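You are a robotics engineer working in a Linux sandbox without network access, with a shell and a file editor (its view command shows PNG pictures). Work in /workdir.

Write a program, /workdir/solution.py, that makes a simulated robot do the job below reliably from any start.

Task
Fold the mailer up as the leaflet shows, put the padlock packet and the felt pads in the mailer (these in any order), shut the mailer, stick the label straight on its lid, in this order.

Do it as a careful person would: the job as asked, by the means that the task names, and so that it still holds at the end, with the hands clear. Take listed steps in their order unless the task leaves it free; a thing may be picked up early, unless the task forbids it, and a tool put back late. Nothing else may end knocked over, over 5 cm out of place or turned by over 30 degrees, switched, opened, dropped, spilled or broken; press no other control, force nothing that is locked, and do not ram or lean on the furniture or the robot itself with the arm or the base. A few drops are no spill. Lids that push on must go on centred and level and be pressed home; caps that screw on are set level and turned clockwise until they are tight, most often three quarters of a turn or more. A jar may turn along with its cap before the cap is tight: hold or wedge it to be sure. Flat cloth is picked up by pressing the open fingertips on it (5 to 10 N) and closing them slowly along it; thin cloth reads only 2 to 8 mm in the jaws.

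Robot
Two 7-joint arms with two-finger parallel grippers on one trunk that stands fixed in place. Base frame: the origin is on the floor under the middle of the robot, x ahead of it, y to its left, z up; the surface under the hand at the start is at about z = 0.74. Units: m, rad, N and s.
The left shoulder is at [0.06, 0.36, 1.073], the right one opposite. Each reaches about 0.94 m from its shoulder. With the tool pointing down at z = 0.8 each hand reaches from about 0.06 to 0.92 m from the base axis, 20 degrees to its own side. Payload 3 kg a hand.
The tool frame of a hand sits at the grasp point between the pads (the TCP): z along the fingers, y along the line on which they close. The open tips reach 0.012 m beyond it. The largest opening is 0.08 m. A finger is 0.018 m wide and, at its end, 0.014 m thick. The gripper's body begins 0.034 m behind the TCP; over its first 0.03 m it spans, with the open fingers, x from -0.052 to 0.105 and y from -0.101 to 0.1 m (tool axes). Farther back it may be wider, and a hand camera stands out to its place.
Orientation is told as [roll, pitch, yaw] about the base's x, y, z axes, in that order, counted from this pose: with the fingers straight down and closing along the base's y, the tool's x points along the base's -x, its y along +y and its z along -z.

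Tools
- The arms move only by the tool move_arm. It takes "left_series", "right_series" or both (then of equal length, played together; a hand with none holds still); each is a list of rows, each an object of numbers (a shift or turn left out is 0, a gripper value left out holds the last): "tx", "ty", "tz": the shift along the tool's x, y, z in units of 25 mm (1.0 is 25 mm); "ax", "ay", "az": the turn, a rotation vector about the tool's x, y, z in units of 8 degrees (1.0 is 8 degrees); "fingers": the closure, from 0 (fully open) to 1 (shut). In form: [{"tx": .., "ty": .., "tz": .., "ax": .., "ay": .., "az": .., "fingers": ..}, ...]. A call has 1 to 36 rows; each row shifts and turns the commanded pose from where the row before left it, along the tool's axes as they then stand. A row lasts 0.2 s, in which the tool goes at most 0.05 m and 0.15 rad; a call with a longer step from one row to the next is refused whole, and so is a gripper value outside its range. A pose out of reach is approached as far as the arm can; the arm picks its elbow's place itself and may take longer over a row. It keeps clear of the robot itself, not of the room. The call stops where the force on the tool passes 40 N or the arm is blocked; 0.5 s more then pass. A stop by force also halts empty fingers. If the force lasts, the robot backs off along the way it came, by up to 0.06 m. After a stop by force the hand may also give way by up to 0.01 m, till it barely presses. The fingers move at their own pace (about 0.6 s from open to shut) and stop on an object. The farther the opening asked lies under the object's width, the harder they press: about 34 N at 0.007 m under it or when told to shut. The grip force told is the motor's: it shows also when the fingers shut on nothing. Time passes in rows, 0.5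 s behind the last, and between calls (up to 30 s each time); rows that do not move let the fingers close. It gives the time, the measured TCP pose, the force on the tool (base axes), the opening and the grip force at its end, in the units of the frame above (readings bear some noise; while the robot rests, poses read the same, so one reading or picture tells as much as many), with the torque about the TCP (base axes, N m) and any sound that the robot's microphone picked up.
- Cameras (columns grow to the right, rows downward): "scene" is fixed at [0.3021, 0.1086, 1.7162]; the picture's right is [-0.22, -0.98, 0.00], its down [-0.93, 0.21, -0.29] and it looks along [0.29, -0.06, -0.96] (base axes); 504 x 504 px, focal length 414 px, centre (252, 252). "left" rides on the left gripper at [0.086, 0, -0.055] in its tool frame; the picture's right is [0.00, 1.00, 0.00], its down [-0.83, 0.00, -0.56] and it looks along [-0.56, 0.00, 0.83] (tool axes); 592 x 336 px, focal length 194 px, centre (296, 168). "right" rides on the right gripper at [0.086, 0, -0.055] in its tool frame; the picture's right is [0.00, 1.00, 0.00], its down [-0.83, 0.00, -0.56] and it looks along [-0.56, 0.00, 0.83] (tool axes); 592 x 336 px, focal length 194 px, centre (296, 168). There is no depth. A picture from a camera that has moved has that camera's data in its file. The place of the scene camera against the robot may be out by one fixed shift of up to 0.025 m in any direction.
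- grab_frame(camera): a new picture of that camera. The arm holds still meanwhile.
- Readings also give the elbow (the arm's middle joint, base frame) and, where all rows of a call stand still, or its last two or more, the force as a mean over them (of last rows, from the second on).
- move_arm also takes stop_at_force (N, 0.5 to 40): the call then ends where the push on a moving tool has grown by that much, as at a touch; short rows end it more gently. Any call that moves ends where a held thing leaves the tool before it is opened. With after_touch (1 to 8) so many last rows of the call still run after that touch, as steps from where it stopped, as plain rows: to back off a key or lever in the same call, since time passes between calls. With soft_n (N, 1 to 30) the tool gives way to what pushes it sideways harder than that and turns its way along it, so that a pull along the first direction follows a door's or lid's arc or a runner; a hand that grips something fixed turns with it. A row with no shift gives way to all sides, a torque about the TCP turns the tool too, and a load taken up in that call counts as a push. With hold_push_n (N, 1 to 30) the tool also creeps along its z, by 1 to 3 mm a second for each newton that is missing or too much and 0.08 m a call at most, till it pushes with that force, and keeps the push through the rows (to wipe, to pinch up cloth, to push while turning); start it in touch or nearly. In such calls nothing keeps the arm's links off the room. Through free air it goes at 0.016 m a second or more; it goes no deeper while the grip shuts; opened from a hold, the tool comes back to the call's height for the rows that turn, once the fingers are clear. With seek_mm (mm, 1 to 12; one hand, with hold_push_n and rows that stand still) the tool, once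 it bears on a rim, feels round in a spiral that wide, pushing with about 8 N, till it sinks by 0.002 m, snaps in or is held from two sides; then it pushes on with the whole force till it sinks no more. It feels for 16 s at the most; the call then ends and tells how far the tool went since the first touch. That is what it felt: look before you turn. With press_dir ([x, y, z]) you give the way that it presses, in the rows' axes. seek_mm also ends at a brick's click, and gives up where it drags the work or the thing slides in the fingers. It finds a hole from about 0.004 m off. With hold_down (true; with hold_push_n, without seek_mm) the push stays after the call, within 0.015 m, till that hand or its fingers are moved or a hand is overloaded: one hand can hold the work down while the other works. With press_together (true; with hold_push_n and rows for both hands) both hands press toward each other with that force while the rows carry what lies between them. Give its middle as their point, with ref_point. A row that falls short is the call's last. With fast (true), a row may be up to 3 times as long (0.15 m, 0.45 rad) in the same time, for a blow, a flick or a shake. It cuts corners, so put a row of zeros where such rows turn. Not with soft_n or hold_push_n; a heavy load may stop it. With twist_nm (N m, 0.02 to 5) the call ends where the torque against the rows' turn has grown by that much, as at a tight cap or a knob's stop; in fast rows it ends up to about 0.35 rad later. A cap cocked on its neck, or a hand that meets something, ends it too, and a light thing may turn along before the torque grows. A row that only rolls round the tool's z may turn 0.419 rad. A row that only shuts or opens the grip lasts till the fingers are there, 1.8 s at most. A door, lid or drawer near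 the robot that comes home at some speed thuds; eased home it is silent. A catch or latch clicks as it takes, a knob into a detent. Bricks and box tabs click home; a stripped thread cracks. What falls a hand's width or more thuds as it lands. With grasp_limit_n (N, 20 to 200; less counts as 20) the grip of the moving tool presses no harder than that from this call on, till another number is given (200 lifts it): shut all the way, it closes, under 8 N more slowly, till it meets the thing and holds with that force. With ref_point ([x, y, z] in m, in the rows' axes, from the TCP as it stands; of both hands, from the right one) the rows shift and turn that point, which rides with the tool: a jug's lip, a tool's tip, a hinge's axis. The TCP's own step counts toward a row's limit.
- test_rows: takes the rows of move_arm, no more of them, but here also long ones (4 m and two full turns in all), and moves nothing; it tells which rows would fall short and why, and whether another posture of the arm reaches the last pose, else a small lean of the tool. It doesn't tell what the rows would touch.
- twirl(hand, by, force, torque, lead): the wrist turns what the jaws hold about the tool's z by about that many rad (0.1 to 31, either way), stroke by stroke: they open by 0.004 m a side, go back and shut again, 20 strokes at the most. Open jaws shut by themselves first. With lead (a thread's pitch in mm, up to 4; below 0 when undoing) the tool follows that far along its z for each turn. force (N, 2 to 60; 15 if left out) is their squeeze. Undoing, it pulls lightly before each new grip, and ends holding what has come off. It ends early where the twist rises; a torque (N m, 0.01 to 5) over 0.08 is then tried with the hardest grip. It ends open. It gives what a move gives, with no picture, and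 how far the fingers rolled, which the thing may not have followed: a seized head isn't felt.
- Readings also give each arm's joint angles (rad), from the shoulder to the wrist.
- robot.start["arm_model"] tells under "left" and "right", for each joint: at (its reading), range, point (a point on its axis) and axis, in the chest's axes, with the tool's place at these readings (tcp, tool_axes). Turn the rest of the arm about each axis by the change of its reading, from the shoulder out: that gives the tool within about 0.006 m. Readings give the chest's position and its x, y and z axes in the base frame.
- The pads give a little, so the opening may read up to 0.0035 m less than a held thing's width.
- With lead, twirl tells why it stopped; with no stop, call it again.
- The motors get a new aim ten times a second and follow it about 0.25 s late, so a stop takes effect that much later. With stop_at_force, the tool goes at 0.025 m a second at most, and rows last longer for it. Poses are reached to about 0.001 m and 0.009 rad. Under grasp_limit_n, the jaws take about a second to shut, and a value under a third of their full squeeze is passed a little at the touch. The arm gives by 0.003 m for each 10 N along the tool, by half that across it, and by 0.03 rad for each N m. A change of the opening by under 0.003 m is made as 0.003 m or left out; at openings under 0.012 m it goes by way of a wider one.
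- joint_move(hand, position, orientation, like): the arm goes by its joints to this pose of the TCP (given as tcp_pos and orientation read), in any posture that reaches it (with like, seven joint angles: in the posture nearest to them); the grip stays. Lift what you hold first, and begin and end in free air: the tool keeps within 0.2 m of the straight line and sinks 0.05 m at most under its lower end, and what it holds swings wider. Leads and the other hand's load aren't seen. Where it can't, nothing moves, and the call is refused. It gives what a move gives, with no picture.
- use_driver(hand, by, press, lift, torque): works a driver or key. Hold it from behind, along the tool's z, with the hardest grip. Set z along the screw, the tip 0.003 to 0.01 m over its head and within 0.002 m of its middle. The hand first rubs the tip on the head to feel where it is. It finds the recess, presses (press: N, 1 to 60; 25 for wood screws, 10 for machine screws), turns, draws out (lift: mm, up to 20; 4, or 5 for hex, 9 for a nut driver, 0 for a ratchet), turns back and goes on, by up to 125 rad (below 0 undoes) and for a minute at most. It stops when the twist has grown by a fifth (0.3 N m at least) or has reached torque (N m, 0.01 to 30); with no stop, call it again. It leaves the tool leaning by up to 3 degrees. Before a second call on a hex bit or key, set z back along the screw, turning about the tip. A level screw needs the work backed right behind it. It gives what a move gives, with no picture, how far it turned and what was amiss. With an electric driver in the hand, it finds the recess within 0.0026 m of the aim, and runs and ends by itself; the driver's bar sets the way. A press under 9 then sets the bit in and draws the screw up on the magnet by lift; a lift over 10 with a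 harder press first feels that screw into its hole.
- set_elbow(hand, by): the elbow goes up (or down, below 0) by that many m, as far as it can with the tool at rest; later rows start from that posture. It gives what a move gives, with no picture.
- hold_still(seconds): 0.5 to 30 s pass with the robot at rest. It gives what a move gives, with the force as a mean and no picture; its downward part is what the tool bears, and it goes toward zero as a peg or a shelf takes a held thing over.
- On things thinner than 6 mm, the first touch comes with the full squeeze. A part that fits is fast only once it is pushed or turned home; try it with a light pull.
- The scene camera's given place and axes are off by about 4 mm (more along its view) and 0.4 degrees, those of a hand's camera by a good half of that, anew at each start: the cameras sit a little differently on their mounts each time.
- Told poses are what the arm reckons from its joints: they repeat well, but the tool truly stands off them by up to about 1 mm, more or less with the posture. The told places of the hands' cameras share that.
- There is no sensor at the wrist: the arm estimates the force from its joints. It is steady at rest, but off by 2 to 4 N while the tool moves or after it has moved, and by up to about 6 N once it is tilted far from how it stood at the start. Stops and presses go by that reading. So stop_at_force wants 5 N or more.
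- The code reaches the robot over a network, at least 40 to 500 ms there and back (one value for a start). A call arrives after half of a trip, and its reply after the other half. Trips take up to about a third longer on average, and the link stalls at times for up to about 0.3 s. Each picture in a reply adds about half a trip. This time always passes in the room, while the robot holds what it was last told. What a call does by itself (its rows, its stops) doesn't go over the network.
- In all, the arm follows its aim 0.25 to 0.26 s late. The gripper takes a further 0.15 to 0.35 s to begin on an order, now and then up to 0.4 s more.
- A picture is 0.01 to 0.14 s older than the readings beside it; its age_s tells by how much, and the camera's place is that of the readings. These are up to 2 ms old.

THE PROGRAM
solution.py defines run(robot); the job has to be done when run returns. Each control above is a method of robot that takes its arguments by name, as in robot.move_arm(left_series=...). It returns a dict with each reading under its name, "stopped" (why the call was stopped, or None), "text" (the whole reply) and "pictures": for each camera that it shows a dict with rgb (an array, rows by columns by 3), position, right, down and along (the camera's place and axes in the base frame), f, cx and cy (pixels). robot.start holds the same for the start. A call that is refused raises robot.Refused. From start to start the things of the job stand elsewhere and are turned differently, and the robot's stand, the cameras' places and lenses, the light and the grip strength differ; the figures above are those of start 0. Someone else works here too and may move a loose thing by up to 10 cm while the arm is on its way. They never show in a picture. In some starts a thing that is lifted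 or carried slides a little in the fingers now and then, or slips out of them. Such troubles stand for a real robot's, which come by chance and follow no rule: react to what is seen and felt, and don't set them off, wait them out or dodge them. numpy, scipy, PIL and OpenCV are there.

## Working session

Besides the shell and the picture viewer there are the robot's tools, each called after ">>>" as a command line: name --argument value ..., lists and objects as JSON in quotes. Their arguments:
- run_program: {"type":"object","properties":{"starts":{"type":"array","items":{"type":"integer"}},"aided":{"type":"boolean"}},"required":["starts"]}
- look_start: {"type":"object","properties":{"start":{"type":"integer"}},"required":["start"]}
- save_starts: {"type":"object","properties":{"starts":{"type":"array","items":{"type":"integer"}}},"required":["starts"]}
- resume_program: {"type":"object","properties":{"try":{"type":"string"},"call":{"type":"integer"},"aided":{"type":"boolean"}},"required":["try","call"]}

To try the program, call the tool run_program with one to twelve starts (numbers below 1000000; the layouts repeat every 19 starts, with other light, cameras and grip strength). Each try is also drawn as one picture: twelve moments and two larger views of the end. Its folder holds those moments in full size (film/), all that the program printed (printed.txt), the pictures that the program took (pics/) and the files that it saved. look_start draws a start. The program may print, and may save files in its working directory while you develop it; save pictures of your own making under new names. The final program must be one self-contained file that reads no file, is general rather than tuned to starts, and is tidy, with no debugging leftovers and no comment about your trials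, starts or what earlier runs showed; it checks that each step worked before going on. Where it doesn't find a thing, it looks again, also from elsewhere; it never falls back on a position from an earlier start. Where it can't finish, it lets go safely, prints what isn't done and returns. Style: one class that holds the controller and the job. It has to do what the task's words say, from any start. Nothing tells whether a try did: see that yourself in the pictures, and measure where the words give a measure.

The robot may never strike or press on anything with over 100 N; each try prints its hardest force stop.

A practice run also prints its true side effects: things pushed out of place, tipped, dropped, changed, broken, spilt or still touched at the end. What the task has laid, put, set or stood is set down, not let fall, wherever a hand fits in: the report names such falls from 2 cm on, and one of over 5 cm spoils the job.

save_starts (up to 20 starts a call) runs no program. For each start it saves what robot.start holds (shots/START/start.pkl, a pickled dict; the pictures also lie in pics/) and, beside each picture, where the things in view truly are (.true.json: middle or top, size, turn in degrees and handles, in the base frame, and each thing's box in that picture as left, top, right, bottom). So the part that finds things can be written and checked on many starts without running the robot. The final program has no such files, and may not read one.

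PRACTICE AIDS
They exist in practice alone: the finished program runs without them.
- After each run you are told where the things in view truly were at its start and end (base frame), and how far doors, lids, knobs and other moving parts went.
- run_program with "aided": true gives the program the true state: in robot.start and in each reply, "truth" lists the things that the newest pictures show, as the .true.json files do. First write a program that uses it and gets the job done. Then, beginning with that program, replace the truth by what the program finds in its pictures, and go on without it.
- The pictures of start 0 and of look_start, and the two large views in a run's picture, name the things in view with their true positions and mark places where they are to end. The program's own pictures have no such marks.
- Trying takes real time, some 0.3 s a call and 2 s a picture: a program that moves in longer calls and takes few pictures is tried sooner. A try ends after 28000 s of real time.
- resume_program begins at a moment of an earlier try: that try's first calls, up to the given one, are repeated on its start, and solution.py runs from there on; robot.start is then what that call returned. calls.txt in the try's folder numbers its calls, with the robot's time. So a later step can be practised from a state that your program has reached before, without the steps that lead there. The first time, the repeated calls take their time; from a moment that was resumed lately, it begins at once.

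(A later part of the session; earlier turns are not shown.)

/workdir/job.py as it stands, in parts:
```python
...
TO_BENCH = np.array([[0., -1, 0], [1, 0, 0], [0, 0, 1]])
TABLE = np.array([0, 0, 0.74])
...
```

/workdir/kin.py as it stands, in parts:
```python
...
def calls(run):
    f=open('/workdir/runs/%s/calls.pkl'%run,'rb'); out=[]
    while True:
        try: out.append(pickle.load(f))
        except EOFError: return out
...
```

View /workdir/start0/pics/000_scene.png

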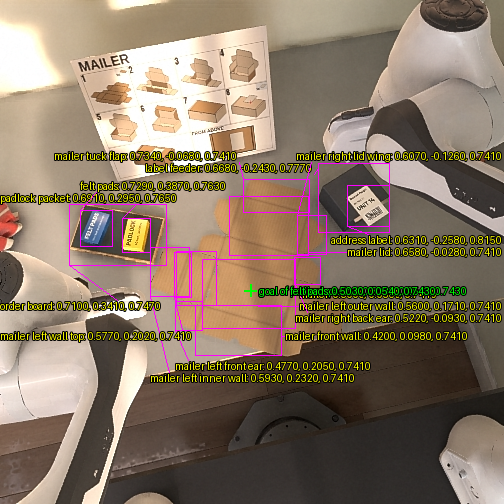

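```bash
cd /workdir; ls runs | tr '\n' ' '; ls shots/14 shots/14/pics; python3 -c "
import json
d=json.load(open('shots/14/pics/000_scene.true.json'))
d=d['things'] if isinstance(d,dict) else d
for x in d: print({k:v for k,v in x.items() if k not in ('box',)})
" | cut -c1-330; cat lay.py; cat lib.py; cat ortho.py
```

```text
002_start14 003_start14 004_start14 005_start14 006_start14 007_start14 008_start14 009_start14 010_start14 011_start14 012_start14 013_start14 014_start14 015_start14 016_start14 017_start14 018_start14 019_start14 020_start14 021_start14 022_start14 023_start14 023_start8 024_start14 025_start14 026_start14 027_start14 028_start14 029_start14 030_start14 031_start14 032_start14 033_start14 shots/14:
pics
start.pkl

shots/14/pics:
000_left.json
000_left.png
000_left.true.json
000_right.json
000_right.png
000_right.true.json
000_scene.json
000_scene.png
000_scene.true.json
{'name': 'mailer', 'centre': [0.485, -0.03, 0.741], 'size': [0.196, 0.118, 0.003], 'yaw': -91.0, 'tilt': 0, 'foot_top_z': [0.74, 0.743]}
{'name': 'padlock packet', 'centre': [0.571, 0.37, 0.765], 'size': [0.075, 0.048, 0.022], 'yaw': -161.0, 'tilt': 0, 'foot_top_z': [0.754, 0.776]}
{'name': 'mailer inside', 'top': [0.489, -0.03, 0.743], 'size': [0.152, 0.091], 'yaw': -91.0}
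{'name': 'felt pads', 'centre': [0.598, 0.274, 0.763], 'size': [0.08, 0.045, 0.018], 'yaw': -170.0, 'tilt': 0, 'foot_top_z': [0.754, 0.772]}
{'name': 'address label', 'centre': [0.606, -0.434, 0.815], 'size': [0.06, 0.085, 0.0], 'yaw': -88.0, 'tilt': 0, 'foot_top_z': [0.814, 0.816]}
{'name': 'mailer left inner wall', 'centre': [0.49, 0.169, 0.741], 'handles': [[0.49, 0.192, 0.741]], 'moves': 'turns', 'axis': [1.0, -0.02, 0.0], 'pivot': [0.489, 0.138, 0.741], 'now': 0.0, 'shut_open': [90.0, 0.0]}
{'name': 'mailer left wall top', 'centre': [0.489, 0.135, 0.741], 'moves': 'turns', 'axis': [1.0, -0.02, 0.0], 'pivot': [0.489, 0.131, 0.741], 'now': 0.0, 'shut_open': [90.0, 0.0]}
{'name': 'order board', 'centre': [0.585, 0.322, 0.747], 'size': [0.12, 0.21, 0.014], 'yaw': -165.0, 'tilt': 0, 'foot_top_z': [0.74, 0.754]}
{'name': 'mailer left outer wall', 'centre': [0.488, 0.1, 0.741], 'moves': 'turns', 'axis': [1.0, -0.02, 0.0], 'pivot': [0.487, 0.068, 0.741], 'now': -0.0, 'shut_open': [90.0, 0.0]}
{'name': 'mailer left back ear', 'centre': [0.577, 0.089, 0.741], 'handles': [[0.574, 0.11, 0.741]], 'moves': 'turns', 'axis': [1.0, -0.02, 0.0], 'pivot': [0.579, 0.063, 0.741], 'now': 0.0, 'shut_open': [90.0, 0.0]}
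{'name': 'mailer right lid wing', 'centre': [0.662, -0.145, 0.741], 'handles': [[0.674, -0.168, 0.741]], 'moves': 'turns', 'axis': [-1.0, 0.02, 0.0], 'pivot': [0.661, -0.121, 0.741], 'now': 0.0, 'shut_open': [90.0, 0.0]}
{'name': 'mailer right back ear', 'centre': [0.571, -0.153, 0.741], 'handles': [[0.567, -0.174, 0.741]], 'moves': 'turns', 'axis': [-1.0, 0.02, 0.0], 'pivot': [0.574, -0.127, 0.741], 'now': 0.0, 'shut_open': [90.0, 0.0]}
{'name': 'mailer right wall top', 'centre': [0.481, -0.195, 0.741], 'moves': 'turns', 'axis': [-1.0, 0.02, 0.0], 'pivot': [0.481, -0.191, 0.741], 'now': 0.0, 'shut_open': [90.0, 0.0]}
{'name': 'mailer right inner wall', 'centre': [0.48, -0.229, 0.741], 'handles': [[0.479, -0.252, 0.741]], 'moves': 'turns', 'axis': [-1.0, 0.02, 0.0], 'pivot': [0.481, -0.198, 0.741], 'now': 0.0, 'shut_open': [90.0, 0.0]}
{'name': 'mailer left front ear', 'centre': [0.399, 0.093, 0.741], 'handles': [[0.403, 0.114, 0.741]], 'moves': 'turns', 'axis': [1.0, -0.02, 0.0], 'pivot': [0.396, 0.067, 0.741], 'now': -0.0, 'shut_open': [90.0, 0.0]}
{'name': 'mailer left lid wing', 'centre': [0.668, 0.076, 0.741], 'handles': [[0.68, 0.098, 0.741]], 'moves': 'turns', 'axis': [1.0, -0.02, 0.0], 'pivot': [0.665, 0.052, 0.741], 'now': 0.0, 'shut_open': [90.0, 0.0]}
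import pickle,json,cv2,numpy as np
from lib import *
tiles=[]
for s in range(19):
    st=pickle.load(open(f'shots/{s}/start.pkl','rb'))
    p=st['pictures']['scene']
    xs=np.arange(0.95,0.05,-0.003); ys=np.arange(0.6,-0.6,-0.003)
    X,Y=np.meshgrid(xs,ys,indexing='ij')
    uv=proj(p,np.c_[X.ravel(),Y.ravel(),np.full(X.size,0.74)]).reshape(*X.shape,2).astype(np.float32)
    im=cv2.remap(np.array(p['rgb'],np.uint8),uv[...,0],uv[...,1],cv2.INTER_LINEAR)
    for x in (0.2,0.3,0.4):
        r=int((0.95-x)/0.003); im[r,::4]=(0,255,255)
    cv2.putText(im,str(s),(3,20),0,0.7,(255,255,0),2)
    tiles.append(im)
tiles.append(tiles[0]*0)
Image.fromarray(np.vstack([np.hstack(tiles[i:i+4]) for i in range(0,20,4)])).save('v/a.png')
import numpy as np, json, pickle
from scipy.spatial.transform import Rotation as Rot, Slerp
from PIL import Image
DOWN=np.diag([-1.,1,-1])
def rpy2R(o): return Rot.from_euler('xyz',o).as_matrix()@DOWN
def R2rpy(R): return Rot.from_matrix(R@DOWN).as_euler('xyz')
def rot(ax,deg):
    ax=np.array(ax,float); return Rot.from_rotvec(ax/np.linalg.norm(ax)*np.radians(deg)).as_matrix()
def Rx(d): return rot([1,0,0],d)
def Ry(d): return rot([0,1,0],d)
def Rz(d): return rot([0,0,1],d)
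class Ctl:
    def __init__(s,robot):
        s.r=robot; s.last=robot.start; s.cmd={}; s.T={}
        for h in ('left','right'): s.sync(h)
        s.note(robot.start)
    def note(s,rep):
        s.last=rep
        t=rep.get('truth')
        if t is not None:
            s.rawtruth=t
            if isinstance(t,dict): t=t.get('things',[])
            for x in t: s.T[x['name']]=x
        return rep
    def pose(s,h): return np.array(s.last[h+'_tcp_pos']),rpy2R(s.last[h+'_orientation'])
    def sync(s,h): s.cmd[h]=s.pose(h)
    def go(s,step=0.04,turn=0.13,hold=0,**kw):
        """left=[(p,R,f),...], right=[...]"""
        paths={h:kw.pop(h) for h in ('left','right') if h in kw}
        n=max(len(p) for p in paths.values())
        rows={h:[] for h in paths}
        for i in range(n):
            k=1; seg={}
            for h,P in paths.items():
                w=P[min(i,len(P)-1)]
                p0,R0=s.cmd[h]; p1=p0 if w[0] is None else np.array(w[0],float); R1=R0 if w[1] is None else w[1]
                rv=Rot.from_matrix(R0.T@R1).as_rotvec()
                k=max(k,int(np.ceil(np.linalg.norm(p1-p0)/step)),int(np.ceil(np.linalg.norm(rv)/turn)))
                seg[h]=(p0,R0,p1,R1,rv,w[2] if len(w)>2 else None)
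            for h,(p0,R0,p1,R1,rv,f) in seg.items():
                for j in range(k):
                    Rj=R0@Rot.from_rotvec(rv*j/k).as_matrix()
                    t=Rj.T@(p1-p0)/k/0.025; a=np.degrees(rv/k)/8
                    row=dict(zip(('tx','ty','tz','ax','ay','az'),map(float,np.r_[t,a])))
                    if f is not None: row['fingers']=float(f)
                    rows[h].append(row)
                s.cmd[h]=(p1,R1)
        for h in rows: rows[h]+=[{'tx':0.0}]*hold
        N=len(next(iter(rows.values())))
        for a in range(0,N,36):
            rep=s.note(s.r.move_arm(**{h+'_series':rows[h][a:a+36] for h in rows},**kw))
            if rep['stopped']:
                for h in rows: s.sync(h)
                break
        return rep
    def snap(s,cam,name):
        rep=s.note(s.r.grab_frame(camera=cam)); p=rep['pictures'][cam]
        pickle.dump(p,open(name+'.pkl','wb')); Image.fromarray(np.array(p['rgb'],np.uint8)).save(name+'.png'); return p
def frame(z,x):
    z=np.array(z,float);z/=np.linalg.norm(z);x=np.array(x,float);x=x-z*(x@z);x/=np.linalg.norm(x)
    return np.c_[x,np.cross(z,x),z]
CAMP=np.array([0.086,0,-0.055]); CAMA=np.array([-0.563,0,0.8265]); CAMD=np.array([-0.8265,0,-0.563])
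def lookat(eye,target,down):
    a=np.array(target,float)-eye; a/=np.linalg.norm(a); d=np.array(down,float); d=d-a*(d@a); d/=np.linalg.norm(d)
    r=np.cross(d,a)
    R=np.c_[r,d,a]@np.c_[[0,1,0],CAMD,CAMA].T
    R=Rot.from_matrix(R).as_matrix()
    return np.array(eye)-R@CAMP,R
def proj(p,X):
    X=np.atleast_2d(X)-p['position']; z=X@np.array(p['along'])
    return np.c_[p['cx']+p['f']*(X@np.array(p['right']))/z,p['cy']+p['f']*(X@np.array(p['down']))/z]
def ray(p,uv):
    uv=np.atleast_2d(uv).astype(float)
    return np.array(p['along'])+np.outer((uv[:,0]-p['cx'])/p['f'],p['right'])+np.outer((uv[:,1]-p['cy'])/p['f'],p['down'])
def onplane(p,uv,z):
    d=ray(p,uv); return p['position']+d*((z-p['position'][2])/d[:,2])[:,None]
SHORT={'front wall':'FW','back wall':'BW','lid':'LID','tuck flap':'TF'}
for S,s_ in (('left','l'),('right','r')):
    for a,b in (('front ear','FE'),('back ear','BE'),('outer wall','OW'),('wall top','WT'),('inner wall','IW'),('lid wing','WG')): SHORT[S+' '+a]=s_+b
class Exp(Ctl):
    """mailer frame in mm: u right, v back, w up"""
    def __init__(s,robot):
        super().__init__(robot); s.f=open('log.txt','w'); s.n=0
        if 'mailer' in s.T: s.locate()
    def locate(s):
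        m=s.T['mailer']; a=np.radians(m['yaw']); s.O=np.array([m['centre'][0],m['centre'][1],0.74]); s.M=Rz(m['yaw'])
    def W(s,p): return s.O+s.M@np.array(p,float)/1000
    def wp(s,p,R=None,f=None): return (None if p is None else s.W(p),None if R is None else s.M@R,f)
    def mv(s,tag='',**kw):
        hs=[h for h in ('left','right') if h in kw]
        for h in hs: kw[h]=[s.wp(*w) for w in kw[h]]
        r=s.go(**kw); s.state(tag,hs); return r
    def loc(s,h):
        p,R=s.pose(h); return s.M.T@(p-s.O)*1000,s.M.T@R
    def state(s,tag,hs=('left','right')):
        t='%5.1f %-8s'%(s.last['time'],tag)
        for h in hs:
            p,R=s.loc(h); e=s.M.T@(s.pose(h)[0]-s.cmd[h][0])*1000; ea=np.degrees(Rot.from_matrix(s.pose(h)[1]@s.cmd[h][1].T).magnitude())
            t+=' %s[%.1f %.1f %.1f] e[%.1f %.1f %.1f|%.0f] F[%.1f %.1f %.1f] g%.1f'%(h[0].upper(),*p,*e,ea,*(s.M.T@s.last[h+'_ft_force']),s.last[h+'_finger_gap']*1000)
        if s.last['stopped']: t+=' STOP '+str(s.last['stopped'])[11:90]
        for l in s.last['text'].split('\n'):
            k=l.split(':')[0]
            if not (k.startswith(('left_','right_','chest','time','stop')) or 'joints allow' in k): t+=' | '+l[:200]
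        s.log(t)
    def log(s,*a): print(*a,file=s.f,flush=True)
    def note(s,rep):
        old=getattr(s,'last',None); super().note(rep)
        if 'left_tcp_pos' not in rep: s.last=old
        return rep
    def angles(s,tag=''):
        t=s.rawtruth; t=t.get('things',[]) if isinstance(t,dict) else t
        o=' '.join('%s=%.0f'%(SHORT[x['name'][7:]],x['now']) for x in t if 'now' in x and x['name'][7:] in SHORT and abs(x['now'])>0.5)
        for x in t:
            if x['name']=='mailer': o+=' base[%.0f %.0f %.0f] yaw%.0f tilt%s'%(*(s.M.T@(np.array(x['centre'])-s.O)*1000),x['yaw'],x['tilt'])
        s.log('   ANG',tag,o)
    def look(s,cam='scene',tag=''):
        s.n+=1; p=s.snap(cam,'p%02d_%s_%s'%(s.n,cam,tag))
        if hasattr(s,'rawtruth'): s.angles(tag)
        return p
# tool pointing down in the mailer frame, camera toward the robot
D=Rz(90)@DOWN
from lib import *
import cv2
def ortho(p,o,a,b,ra,rb,res,grid=0.01,lab=True):
    """plane through o with axes a (right), b (up)"""
    A=np.arange(ra[0],ra[1],res);B=np.arange(rb[1],rb[0],-res)
    AA,BB=np.meshgrid(A,B)
    X=np.array(o)+AA.reshape(-1,1)*np.array(a)+BB.reshape(-1,1)*np.array(b)
    uv=proj(p,X).reshape(len(B),len(A),2).astype(np.float32)-0.5
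    im=cv2.remap(np.array(p['rgb'],np.uint8),uv[...,0],uv[...,1],cv2.INTER_CUBIC)
    if grid:
        ov=im.copy()
        for g in np.arange(np.ceil(ra[0]/grid),ra[1]/grid):
            x=int(round((g*grid-ra[0])/res)); cv2.line(ov,(x,0),(x,len(B)),(0,255,255),1); cv2.putText(im,'%d'%round(g*grid*1000),(x+2,10),0,0.33,(255,255,0))
        for g in np.arange(np.ceil(rb[0]/grid),rb[1]/grid):
            y=int(round((rb[1]-g*grid)/res)); cv2.line(ov,(0,y),(len(A),y),(0,255,255),1); cv2.putText(im,'%d'%round(g*grid*1000),(0,y-2),0,0.33,(255,255,0))
        im=cv2.addWeighted(im,0.75,ov,0.25,0)
    return im
```

```bash
cd /workdir; cat > lays.py <<'EOF'
import json,glob,pickle,numpy as np
from job import TO_BENCH,TABLE
def things(s):
    T={}
    for f in sorted(glob.glob('/workdir/shots/%d/pics/*.true.json'%s)):
        d=json.load(open(f)); d=d['things'] if isinstance(d,dict) else d
        for x in d: T[x['name']]=x
    return T
def b(p): return TO_BENCH@(np.array(p)-TABLE)*1000
if __name__=='__main__':
  for s in range(19):
    T=things(s); o='%2d '%s
    for n in ('mailer','order board','padlock packet','felt pads','label feeder','address label','leaflet'):
        k=[k for k in T if k==n or (n=='leaflet' and 'leaf' in k)]
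        if k: x=T[k[0]]; o+='| %s %4.0f %4.0f %4.0f '%(n[:3],*b(x['centre'])[:2],(x['yaw']+90+180)%360-180)
        else: o+='| %s   --   --   -- '%n[:3]
    st=pickle.load(open('/workdir/shots/%d/start.pkl'%s,'rb'))
    print(o,np.round(st['chest position'],3))
  print({k for s in range(19) for k in things(s) if not k.startswith('mailer')})
EOF
python3 lays.py; python3 lay.py
```

```text
 0 | mai  -56  500  -28 | ord -341  710   67 | pad -295  691   71 | fel -387  729   62 | lab  243  668   22 | add  258  631   22 | lea   --   --   --  [0.    0.    1.073]
 1 | mai  -61  359   13 | ord -383  473 -150 | pad -408  516 -146 | fel -358  430 -155 | lab  336  589   20 | add  350  551   20 | lea   23  837    2  [0.    0.    1.073]
 2 | mai  -58  518   10 | ord   --   --   -- | pad -304  633  141 | fel -372  560  132 | lab  330  646  -11 | add  323  606  -11 | lea   --   --   --  [-0.     0.     1.073]
 3 | mai   19  450   -3 | ord -244  648 -177 | pad -247  698 -173 | fel -241  598  178 | lab  352  566   15 | add  362  527   15 | lea   --   --   --  [-0.    -0.     1.073]
 4 | mai  -97  469   -8 | ord -417  675  -69 | pad -463  657  -65 | fel -370  693  -74 | lab  266  635  -19 | add  253  597  -19 | lea   --   --   --  [0.    0.    1.073]
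 5 | mai   17  364   -6 | ord -382  422  102 | pad -333  432  106 | fel -431  411   97 | lab  301  606  -24 | add  284  569  -24 | lea    2  820    3  [-0.    -0.     1.073]
 6 | mai  -53  384   19 | ord -410  581  -81 | pad -460  574  -77 | fel -361  589  -86 | lab   --   --   -- | add  242  557   13 | lea   --   --   --  [ 0.    -0.     1.073]
 7 | mai   64  493  -21 | ord -290  654  -16 | pad -304  606  -12 | fel -277  702  -21 | lab  383  661  -32 | add  361  627  -32 | lea   --   --   --  [0.    0.    1.073]
 8 | mai   46  366  -13 | ord -296  445  -37 | pad -326  405  -33 | fel -266  485  -42 | lab  346  534   -4 | add  343  494   -4 | lea   --   --   --  [ 0.    -0.     1.073]
 9 | mai   71  476   32 | ord -247  487  -72 | pad -295  472  -68 | fel -199  502  -77 | lab  438  579   15 | add  449  540   15 | lea   --   --   --  [-0.     0.     1.073]
10 | mai   -4  436   18 | ord   --   --   -- | pad -385  646   52 | fel -459  712   43 | lab  318  627  -22 | add  303  589  -22 | lea   --   --   --  [-0.     0.     1.073]
11 | mai   20  471   -4 | ord -362  543  -65 | pad -407  522  -61 | fel -316  564  -70 | lab  348  645   -7 | add  343  605   -7 | lea   --   --   --  [0.    0.    1.073]
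12 | mai   32  459   15 | ord -366  541  -72 | pad -414  526  -68 | fel -319  557  -77 | lab  342  573  -29 | add  323  538  -29 | lea   --   --   --  [-0.    -0.     1.073]
13 | mai   13  431  -16 | ord -313  577  168 | pad -302  626  172 | fel -323  528  163 | lab  335  590   29 | add  355  554   29 | lea   34  837    5  [0.    0.    1.073]
14 | mai   30  485   -1 | ord -322  585  -75 | pad -370  571  -71 | fel -274  598  -80 | lab   --   --   -- | add  434  606    2 | lea   --   --   --  [-0.    -0.     1.073]
15 | mai  -29  388  -22 | ord -452  474   61 | pad -408  450   65 | fel -496  498   56 | lab  229  577   22 | add  244  540   22 | lea   28  817   -2  [0.    0.    1.073]
16 | mai   54  410  -12 | ord -284  486  170 | pad -275  536  174 | fel -293  437  165 | lab  383  592  -30 | add  362  557  -30 | lea   --   --   --  [-0.    -0.     1.073]
17 | mai  -22  463   -9 | ord   --   --   -- | pad -363  749  172 | fel -384  651  163 | lab  274  692   28 | add  293  656   28 | lea   --   --   --  [-0.    -0.     1.073]
18 | mai  -28  450   -4 | ord -345  588  177 | pad -342  638 -179 | fel -348  538  172 | lab  359  609  -25 | add  342  572  -25 | lea   --   --   --  [0.    0.    1.073]
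{'padlock packet', 'address label', 'order board', 'label feeder', 'felt pads'}
```

View /workdir/v/a.png

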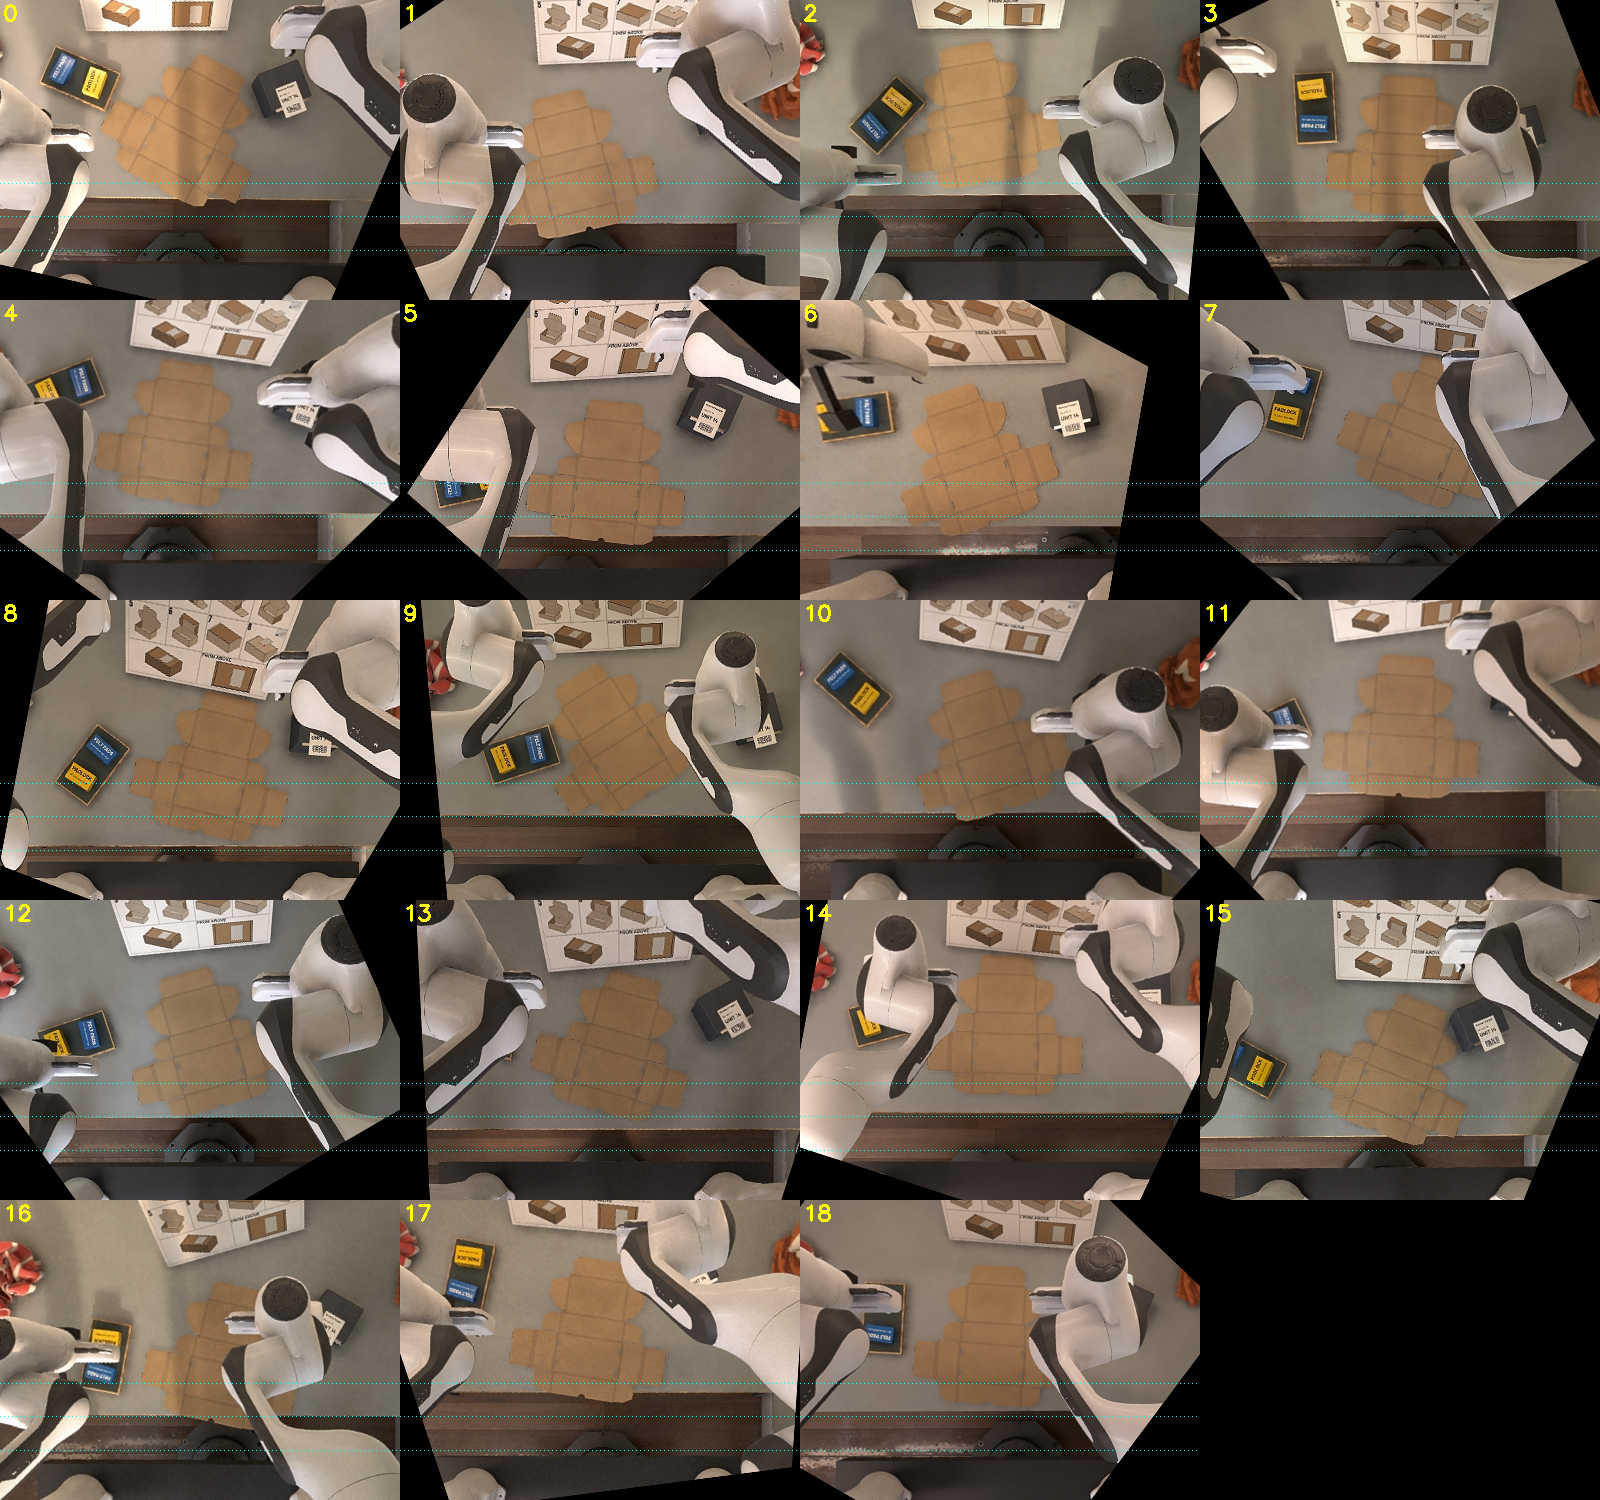

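```bash
cd /workdir; grep -h -B2 -A1 "body" runs/*/log.txt | cut -c1-420 | tail -30; python3 - <<'EOF'
from kin import *
for run in ('031_start14','030_start14','023_start8'):
    try:
        for c in calls(run):
            t=c[2].get('text','')
            if 'body' in t: print(run,c[0],[l for l in t.split('\n') if 'body' in l or 'joint angles' in l or 'tcp' in l or 'elbow' in l])
    except Exception as e: print(run,e)
print(MODEL['right']['range'])
EOF
```

```text
165.0 324 R[241 -22 125] LIM r q4=3.03 | right hand out of reach, approached as far as the arm can: row 1 (row 1: the arm would meet the robot's body; short by 0.013 m and 0.122 rad)
167.5 325 R[71 -22 107]
--
133.2 290 R[139 58 41] g60.0
        lBE=-10 rBE=-10 lFE=-33 rFE=-38 BW=77 FW=90 ~LID=-14 box[0 0 2|0] t0
138.8 291 R[56 10 43] F[4 1 1] g60.2 {f-/rBE 0} ARMS 7 block/body
        lBE=-10 rBE=121 lFE=-33 rFE=-38 BW=87 FW=90 LID=-14 box[-1 -0 1|0] t0
--
150.5 296 R[162 29 43]
        lBE=-10 rBE=91 lFE=-33 rFE=-37 BW=72 FW=90 ~LID=-14 box[0 0 2|0] t0
154.7 298 R[158 -97 68] LIM r q4=3.00 | right hand out of reach, approached as far as the arm can: row 8 (row 8: the arm would meet the robot's body; short by 0.025 m and 0.0 rad)
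163.3 299 R[114 -30 42] F[3 3 1] {f+/rFE 0} ARMS 50 block/body
        lBE=-10 rBE=91 lFE=-33 rFE=155 BW=72 FW=90 ~LID=-14 box[0 0 1|0] t0
--
209.8 354 R[80 -8 38] g41.6 {f+/rIW 0, f-/rOW 0, f-/rWT 1}
        lBE=-7 rBE=91 rWT=59 rIW=85 ~lFE=-33 rFE=89 rOW=87 BW=91 FW=90 LID=-11 TF=2 box[-1 2 1|0] t0
211.4 355 R[88 -7 37] g26.4 {body/rWT 2, body/rIW 2, f+/rIW 1, f-/rOW 0, f-/rWT 0}
        lBE=-7 rBE=90 rWT=57 rIW=102 ~lFE=-33 rFE=89 rOW=89 BW=91 FW=90 LID=-11 box[1 2 2|0] t0
212.9 356 R[94 -7 36] g9.0/13N {body/rWT 2, body/rIW 2, f+/rWT 0, f+/rIW 0, f-/rOW 0, f-/rWT 2}
        lBE=-7 rBE=90 rWT=59 rIW=120 ~lFE=-33 rFE=90 rOW=90 BW=91 FW=90 LID=-11 box[-1 2 2|0] t0
214.0 357 R[94 -7 35] e[-1 1 3|0] F[-1 -2 9] g9.0/13N {body/rWT 1, body/rIW 1, f+/rWT 0, f+/rIW 0, f-/rOW 0, f-/rWT 1}
        lBE=-7 rBE=90 rWT=60 rIW=120 ~lFE=-33 rFE=90 rOW=90 BW=91 FW=90 LID=-11 box[-1 2 2|0] t0
215.0 358 R[94 -7 35] e[-1 1 6|0] F[1 -5 18] g9.0/13N {body/rWT 1, body/rIW 1, f+/rWT 1, f+/rIW 0, f-/rOW 0, f-/rWT 1}
        lBE=-7 rBE=90 rWT=60 rIW=119 ~lFE=-33 rFE=90 rOW=90 BW=91 FW=90 LID=-11 box[-1 2 2|0] t0
215.9 359 R[94 -7 35] e[-1 1 9|0] F[2 -6 25] g9.0/13N {body/rWT 1, body/rIW 1, f+/rWT 1, f+/rIW 0, f-/rOW 0, f-/rWT 1}
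        lBE=-7 rBE=90 rWT=61 rIW=119 ~lFE=-33 rFE=90 rOW=90 BW=91 FW=90 LID=-11 box[-1 2 2|0] t0
216.8 360 R[94 -7 34] e[-1 1 10|0] F[2 -7 30] g9.0/14N {body/rWT 1, body/rIW 1, f+/rWT 1, f+/rIW 0, f-/rOW 0, f-/rWT 1}
        lBE=-7 rBE=90 rWT=64 rIW=116 ~lFE=-33 rFE=90 rOW=90 BW=91 FW=90 LID=-11 box[-1 2 2|0] t0
218.2 361 R[93 -7 34] e[-2 1 8|1] F[1 -2 20] g34.2 {body/rWT 0, body/rIW 1, f+/rIW 0}
        lBE=-7 rBE=90 rWT=69 rIW=95 ~lFE=-33 rFE=90 rOW=90 BW=91 FW=90 LID=-11 box[-1 3 2|0] t0
031_start14 move_arm ['left_tcp_pos: [0.3703, 0.0279, 0.7928]', 'left_joint angles: [2.468, -1.04, -2.037, 2.478, -1.562, 0.529, -0.003]', 'left_elbow: [0.334, 0.4838, 1.2011]', 'right_tcp_pos: [0.3094, -0.193, 0.8083]', 'right_joint angles: [2.431, -0.065, -1.981, 2.997, -0.461, 0.133, 1.011]', 'right_elbow: [0.15, -0.3369, 1.3859]', "right hand out of reach, approached as far as the arm can: row 8 (row 8: the arm would meet the robot's body; short by 0.025 m and 0.0 rad)"]
030_start14 move_arm ['left_tcp_pos: [0.3672, 0.0257, 0.7924]', 'left_joint angles: [2.478, -1.033, -2.04, 2.48, -1.571, 0.522, 0.01]', 'left_elbow: [0.3341, 0.4808, 1.203]', 'right_tcp_pos: [0.3062, -0.1945, 0.8077]', 'right_joint angles: [2.447, -0.052, -1.981, 3.009, -0.408, 0.124, 0.976]', 'right_elbow: [0.146, -0.3332, 1.3871]', "right hand out of reach, approached as far as the arm can: row 8 (row 8: the arm would meet the robot's body; short by 0.025 m and 0.0 rad)"]
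030_start14 move_arm ['left_tcp_pos: [0.3672, 0.0257, 0.7924]', 'left_joint angles: [2.478, -1.033, -2.04, 2.48, -1.571, 0.522, 0.01]', 'left_elbow: [0.3341, 0.4808, 1.203]', 'right_tcp_pos: [0.3062, -0.1946, 0.8077]', 'right_joint angles: [2.447, -0.051, -1.979, 3.009, -0.408, 0.124, 0.977]', 'right_elbow: [0.146, -0.3332, 1.3871]', "right hand out of reach, approached as far as the arm can: row 1 (row 1: the arm would meet the robot's body; short by 0.026 m and 0.0 rad)"]
030_start14 move_arm ['left_tcp_pos: [0.368, 0.0299, 0.7943]', 'left_joint angles: [2.438, -1.059, -2.054, 2.491, -1.592, 0.469, -0.017]', 'left_elbow: [0.3319, 0.4951, 1.194]', 'right_tcp_pos: [0.3721, -0.285, 0.8647]', 'right_joint angles: [1.084, -0.353, -1.23, 3.026, -0.843, 0.161, -0.216]', 'right_elbow: [0.09, -0.4702, 1.379]', "right hand out of reach, approached as far as the arm can: row 8 (row 8: the arm would meet the robot's body; short by 0.003 m and 0.052 rad)"]
030_start14 move_arm ['left_tcp_pos: [0.368, 0.0299, 0.7943]', 'left_joint angles: [2.438, -1.059, -2.054, 2.491, -1.592, 0.469, -0.017]', 'left_elbow: [0.3319, 0.4951, 1.194]', 'right_tcp_pos: [0.3721, -0.2849, 0.8648]', 'right_joint angles: [1.084, -0.353, -1.23, 3.026, -0.843, 0.161, -0.216]', 'right_elbow: [0.09, -0.4702, 1.379]', "right hand out of reach, approached as far as the arm can: row 1 (row 1: the arm would meet the robot's body; short by 0.017 m and 0.122 rad)"]
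030_start14 move_arm ['left_tcp_pos: [0.368, 0.0302, 0.7944]', 'left_joint angles: [2.435, -1.061, -2.056, 2.491, -1.604, 0.461, -0.014]', 'left_elbow: [0.332, 0.496, 1.1929]', 'right_tcp_pos: [0.372, -0.2849, 0.8648]', 'right_joint angles: [1.084, -0.353, -1.23, 3.026, -0.843, 0.161, -0.216]', 'right_elbow: [0.09, -0.4702, 1.379]', "right hand out of reach, approached as far as the arm can: row 1 (row 1: the arm would meet the robot's body; short by 0.012 m and 0.122 rad)"]
030_start14 move_arm ['left_tcp_pos: [0.3681, 0.0302, 0.7944]', 'left_joint angles: [2.435, -1.061, -2.056, 2.491, -1.604, 0.461, -0.012]', 'left_elbow: [0.332, 0.496, 1.1929]', 'right_tcp_pos: [0.372, -0.2849, 0.8648]', 'right_joint angles: [1.084, -0.353, -1.23, 3.026, -0.843, 0.161, -0.216]', 'right_elbow: [0.09, -0.4702, 1.379]', "right hand out of reach, approached as far as the arm can: row 1 (row 1: the arm would meet the robot's body; short by 0.013 m and 0.122 rad)"]
[[-2.86234, 2.86234], [-1.72788, 1.72788], [-2.86234, 2.86234], [0.10472, 3.03687], [-2.86234, 2.86234], [-0.57596, 3.12414], [-3.64774, 2.07694]]
```

```bash
cd /workdir; cat sheet.py; python3 sheet.py v/a.png 3 0.85 shots/{0,5,8,10,13,15}/pics/000_left.png shots/{1,9,17}/pics/000_right.png; python3 - <<'EOF'
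import pickle
st=pickle.load(open('/workdir/shots/5/start.pkl','rb'))
print({k:(v if k!='rgb' else v.shape) for k,v in st['pictures']['left'].items()})
for s in range(0,19,3):
    st=pickle.load(open('/workdir/shots/%d/start.pkl'%s,'rb')); print([ (round(p['f']),p['rgb'].shape,p['cx'],p['cy']) for p in st['pictures'].values()], st['left_tcp_pos'], st['right_tcp_pos'])
EOF
```

```text
import sys
from PIL import Image, ImageDraw
# usage: sheet.py out cols scale files...
out,cols,sc=sys.argv[1],int(sys.argv[2]),float(sys.argv[3]); fs=sys.argv[4:]
ims=[Image.open(f).convert('RGB') for f in fs]
ims=[i.resize((int(i.width*sc),int(i.height*sc)),Image.LANCZOS) for i in ims]
w=max(i.width for i in ims);h=max(i.height for i in ims)
W=Image.new('RGB',(w*cols,h*((len(ims)+cols-1)//cols)))
for k,i in enumerate(ims):
    W.paste(i,(w*(k%cols),h*(k//cols))); ImageDraw.Draw(W).text((w*(k%cols)+3,h*(k//cols)+3),fs[k].split('/')[-1],fill=(0,255,255))
W.save(out)
{'position': array([0.3391, 0.3318, 1.1094]), 'right': array([-0.0012,  1.    , -0.0011]), 'down': array([0.8267, 0.0017, 0.5626]), 'along': array([ 5.626e-01, -2.000e-04, -8.267e-01]), 'f': 193.9, 'cx': 296.0, 'cy': 168.0, 'age_s': 0.017, 'rgb': (336, 592, 3)}
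[(414, (504, 504, 3), 252.0, 252.0), (194, (336, 592, 3), 296.0, 168.0), (194, (336, 592, 3), 296.0, 168.0)] [0.4496, 0.3289, 1.0285] [0.6287, -0.1986, 1.0845]
[(462, (504, 504, 3), 252.0, 252.0), (194, (336, 592, 3), 296.0, 168.0), (194, (336, 592, 3), 296.0, 168.0)] [0.6301, 0.2758, 1.083] [0.4979, -0.1967, 1.0056]
[(460, (504, 504, 3), 252.0, 252.0), (194, (336, 592, 3), 296.0, 168.0), (194, (336, 592, 3), 296.0, 168.0)] [0.4272, 0.2954, 0.9928] [0.5454, -0.038, 1.0826]
[(614, (504, 504, 3), 252.0, 252.0), (194, (336, 592, 3), 296.0, 168.0), (194, (336, 592, 3), 296.0, 168.0)] [0.6388, 0.1901, 1.0548] [0.5376, -0.2499, 1.0533]
[(470, (504, 504, 3), 252.0, 252.0), (194, (336, 592, 3), 296.0, 168.0), (194, (336, 592, 3), 296.0, 168.0)] [0.4414, 0.2814, 1.0319] [0.5827, -0.2283, 1.0738]
[(490, (504, 504, 3), 252.0, 252.0), (194, (336, 592, 3), 296.0, 168.0), (194, (336, 592, 3), 296.0, 168.0)] [0.4962, 0.4267, 1.055] [0.5858, -0.1343, 1.0777]
[(447, (504, 504, 3), 252.0, 252.0), (194, (336, 592, 3), 296.0, 168.0), (194, (336, 592, 3), 296.0, 168.0)] [0.5422, 0.255, 1.0419] [0.5452, -0.203, 1.0108]
```

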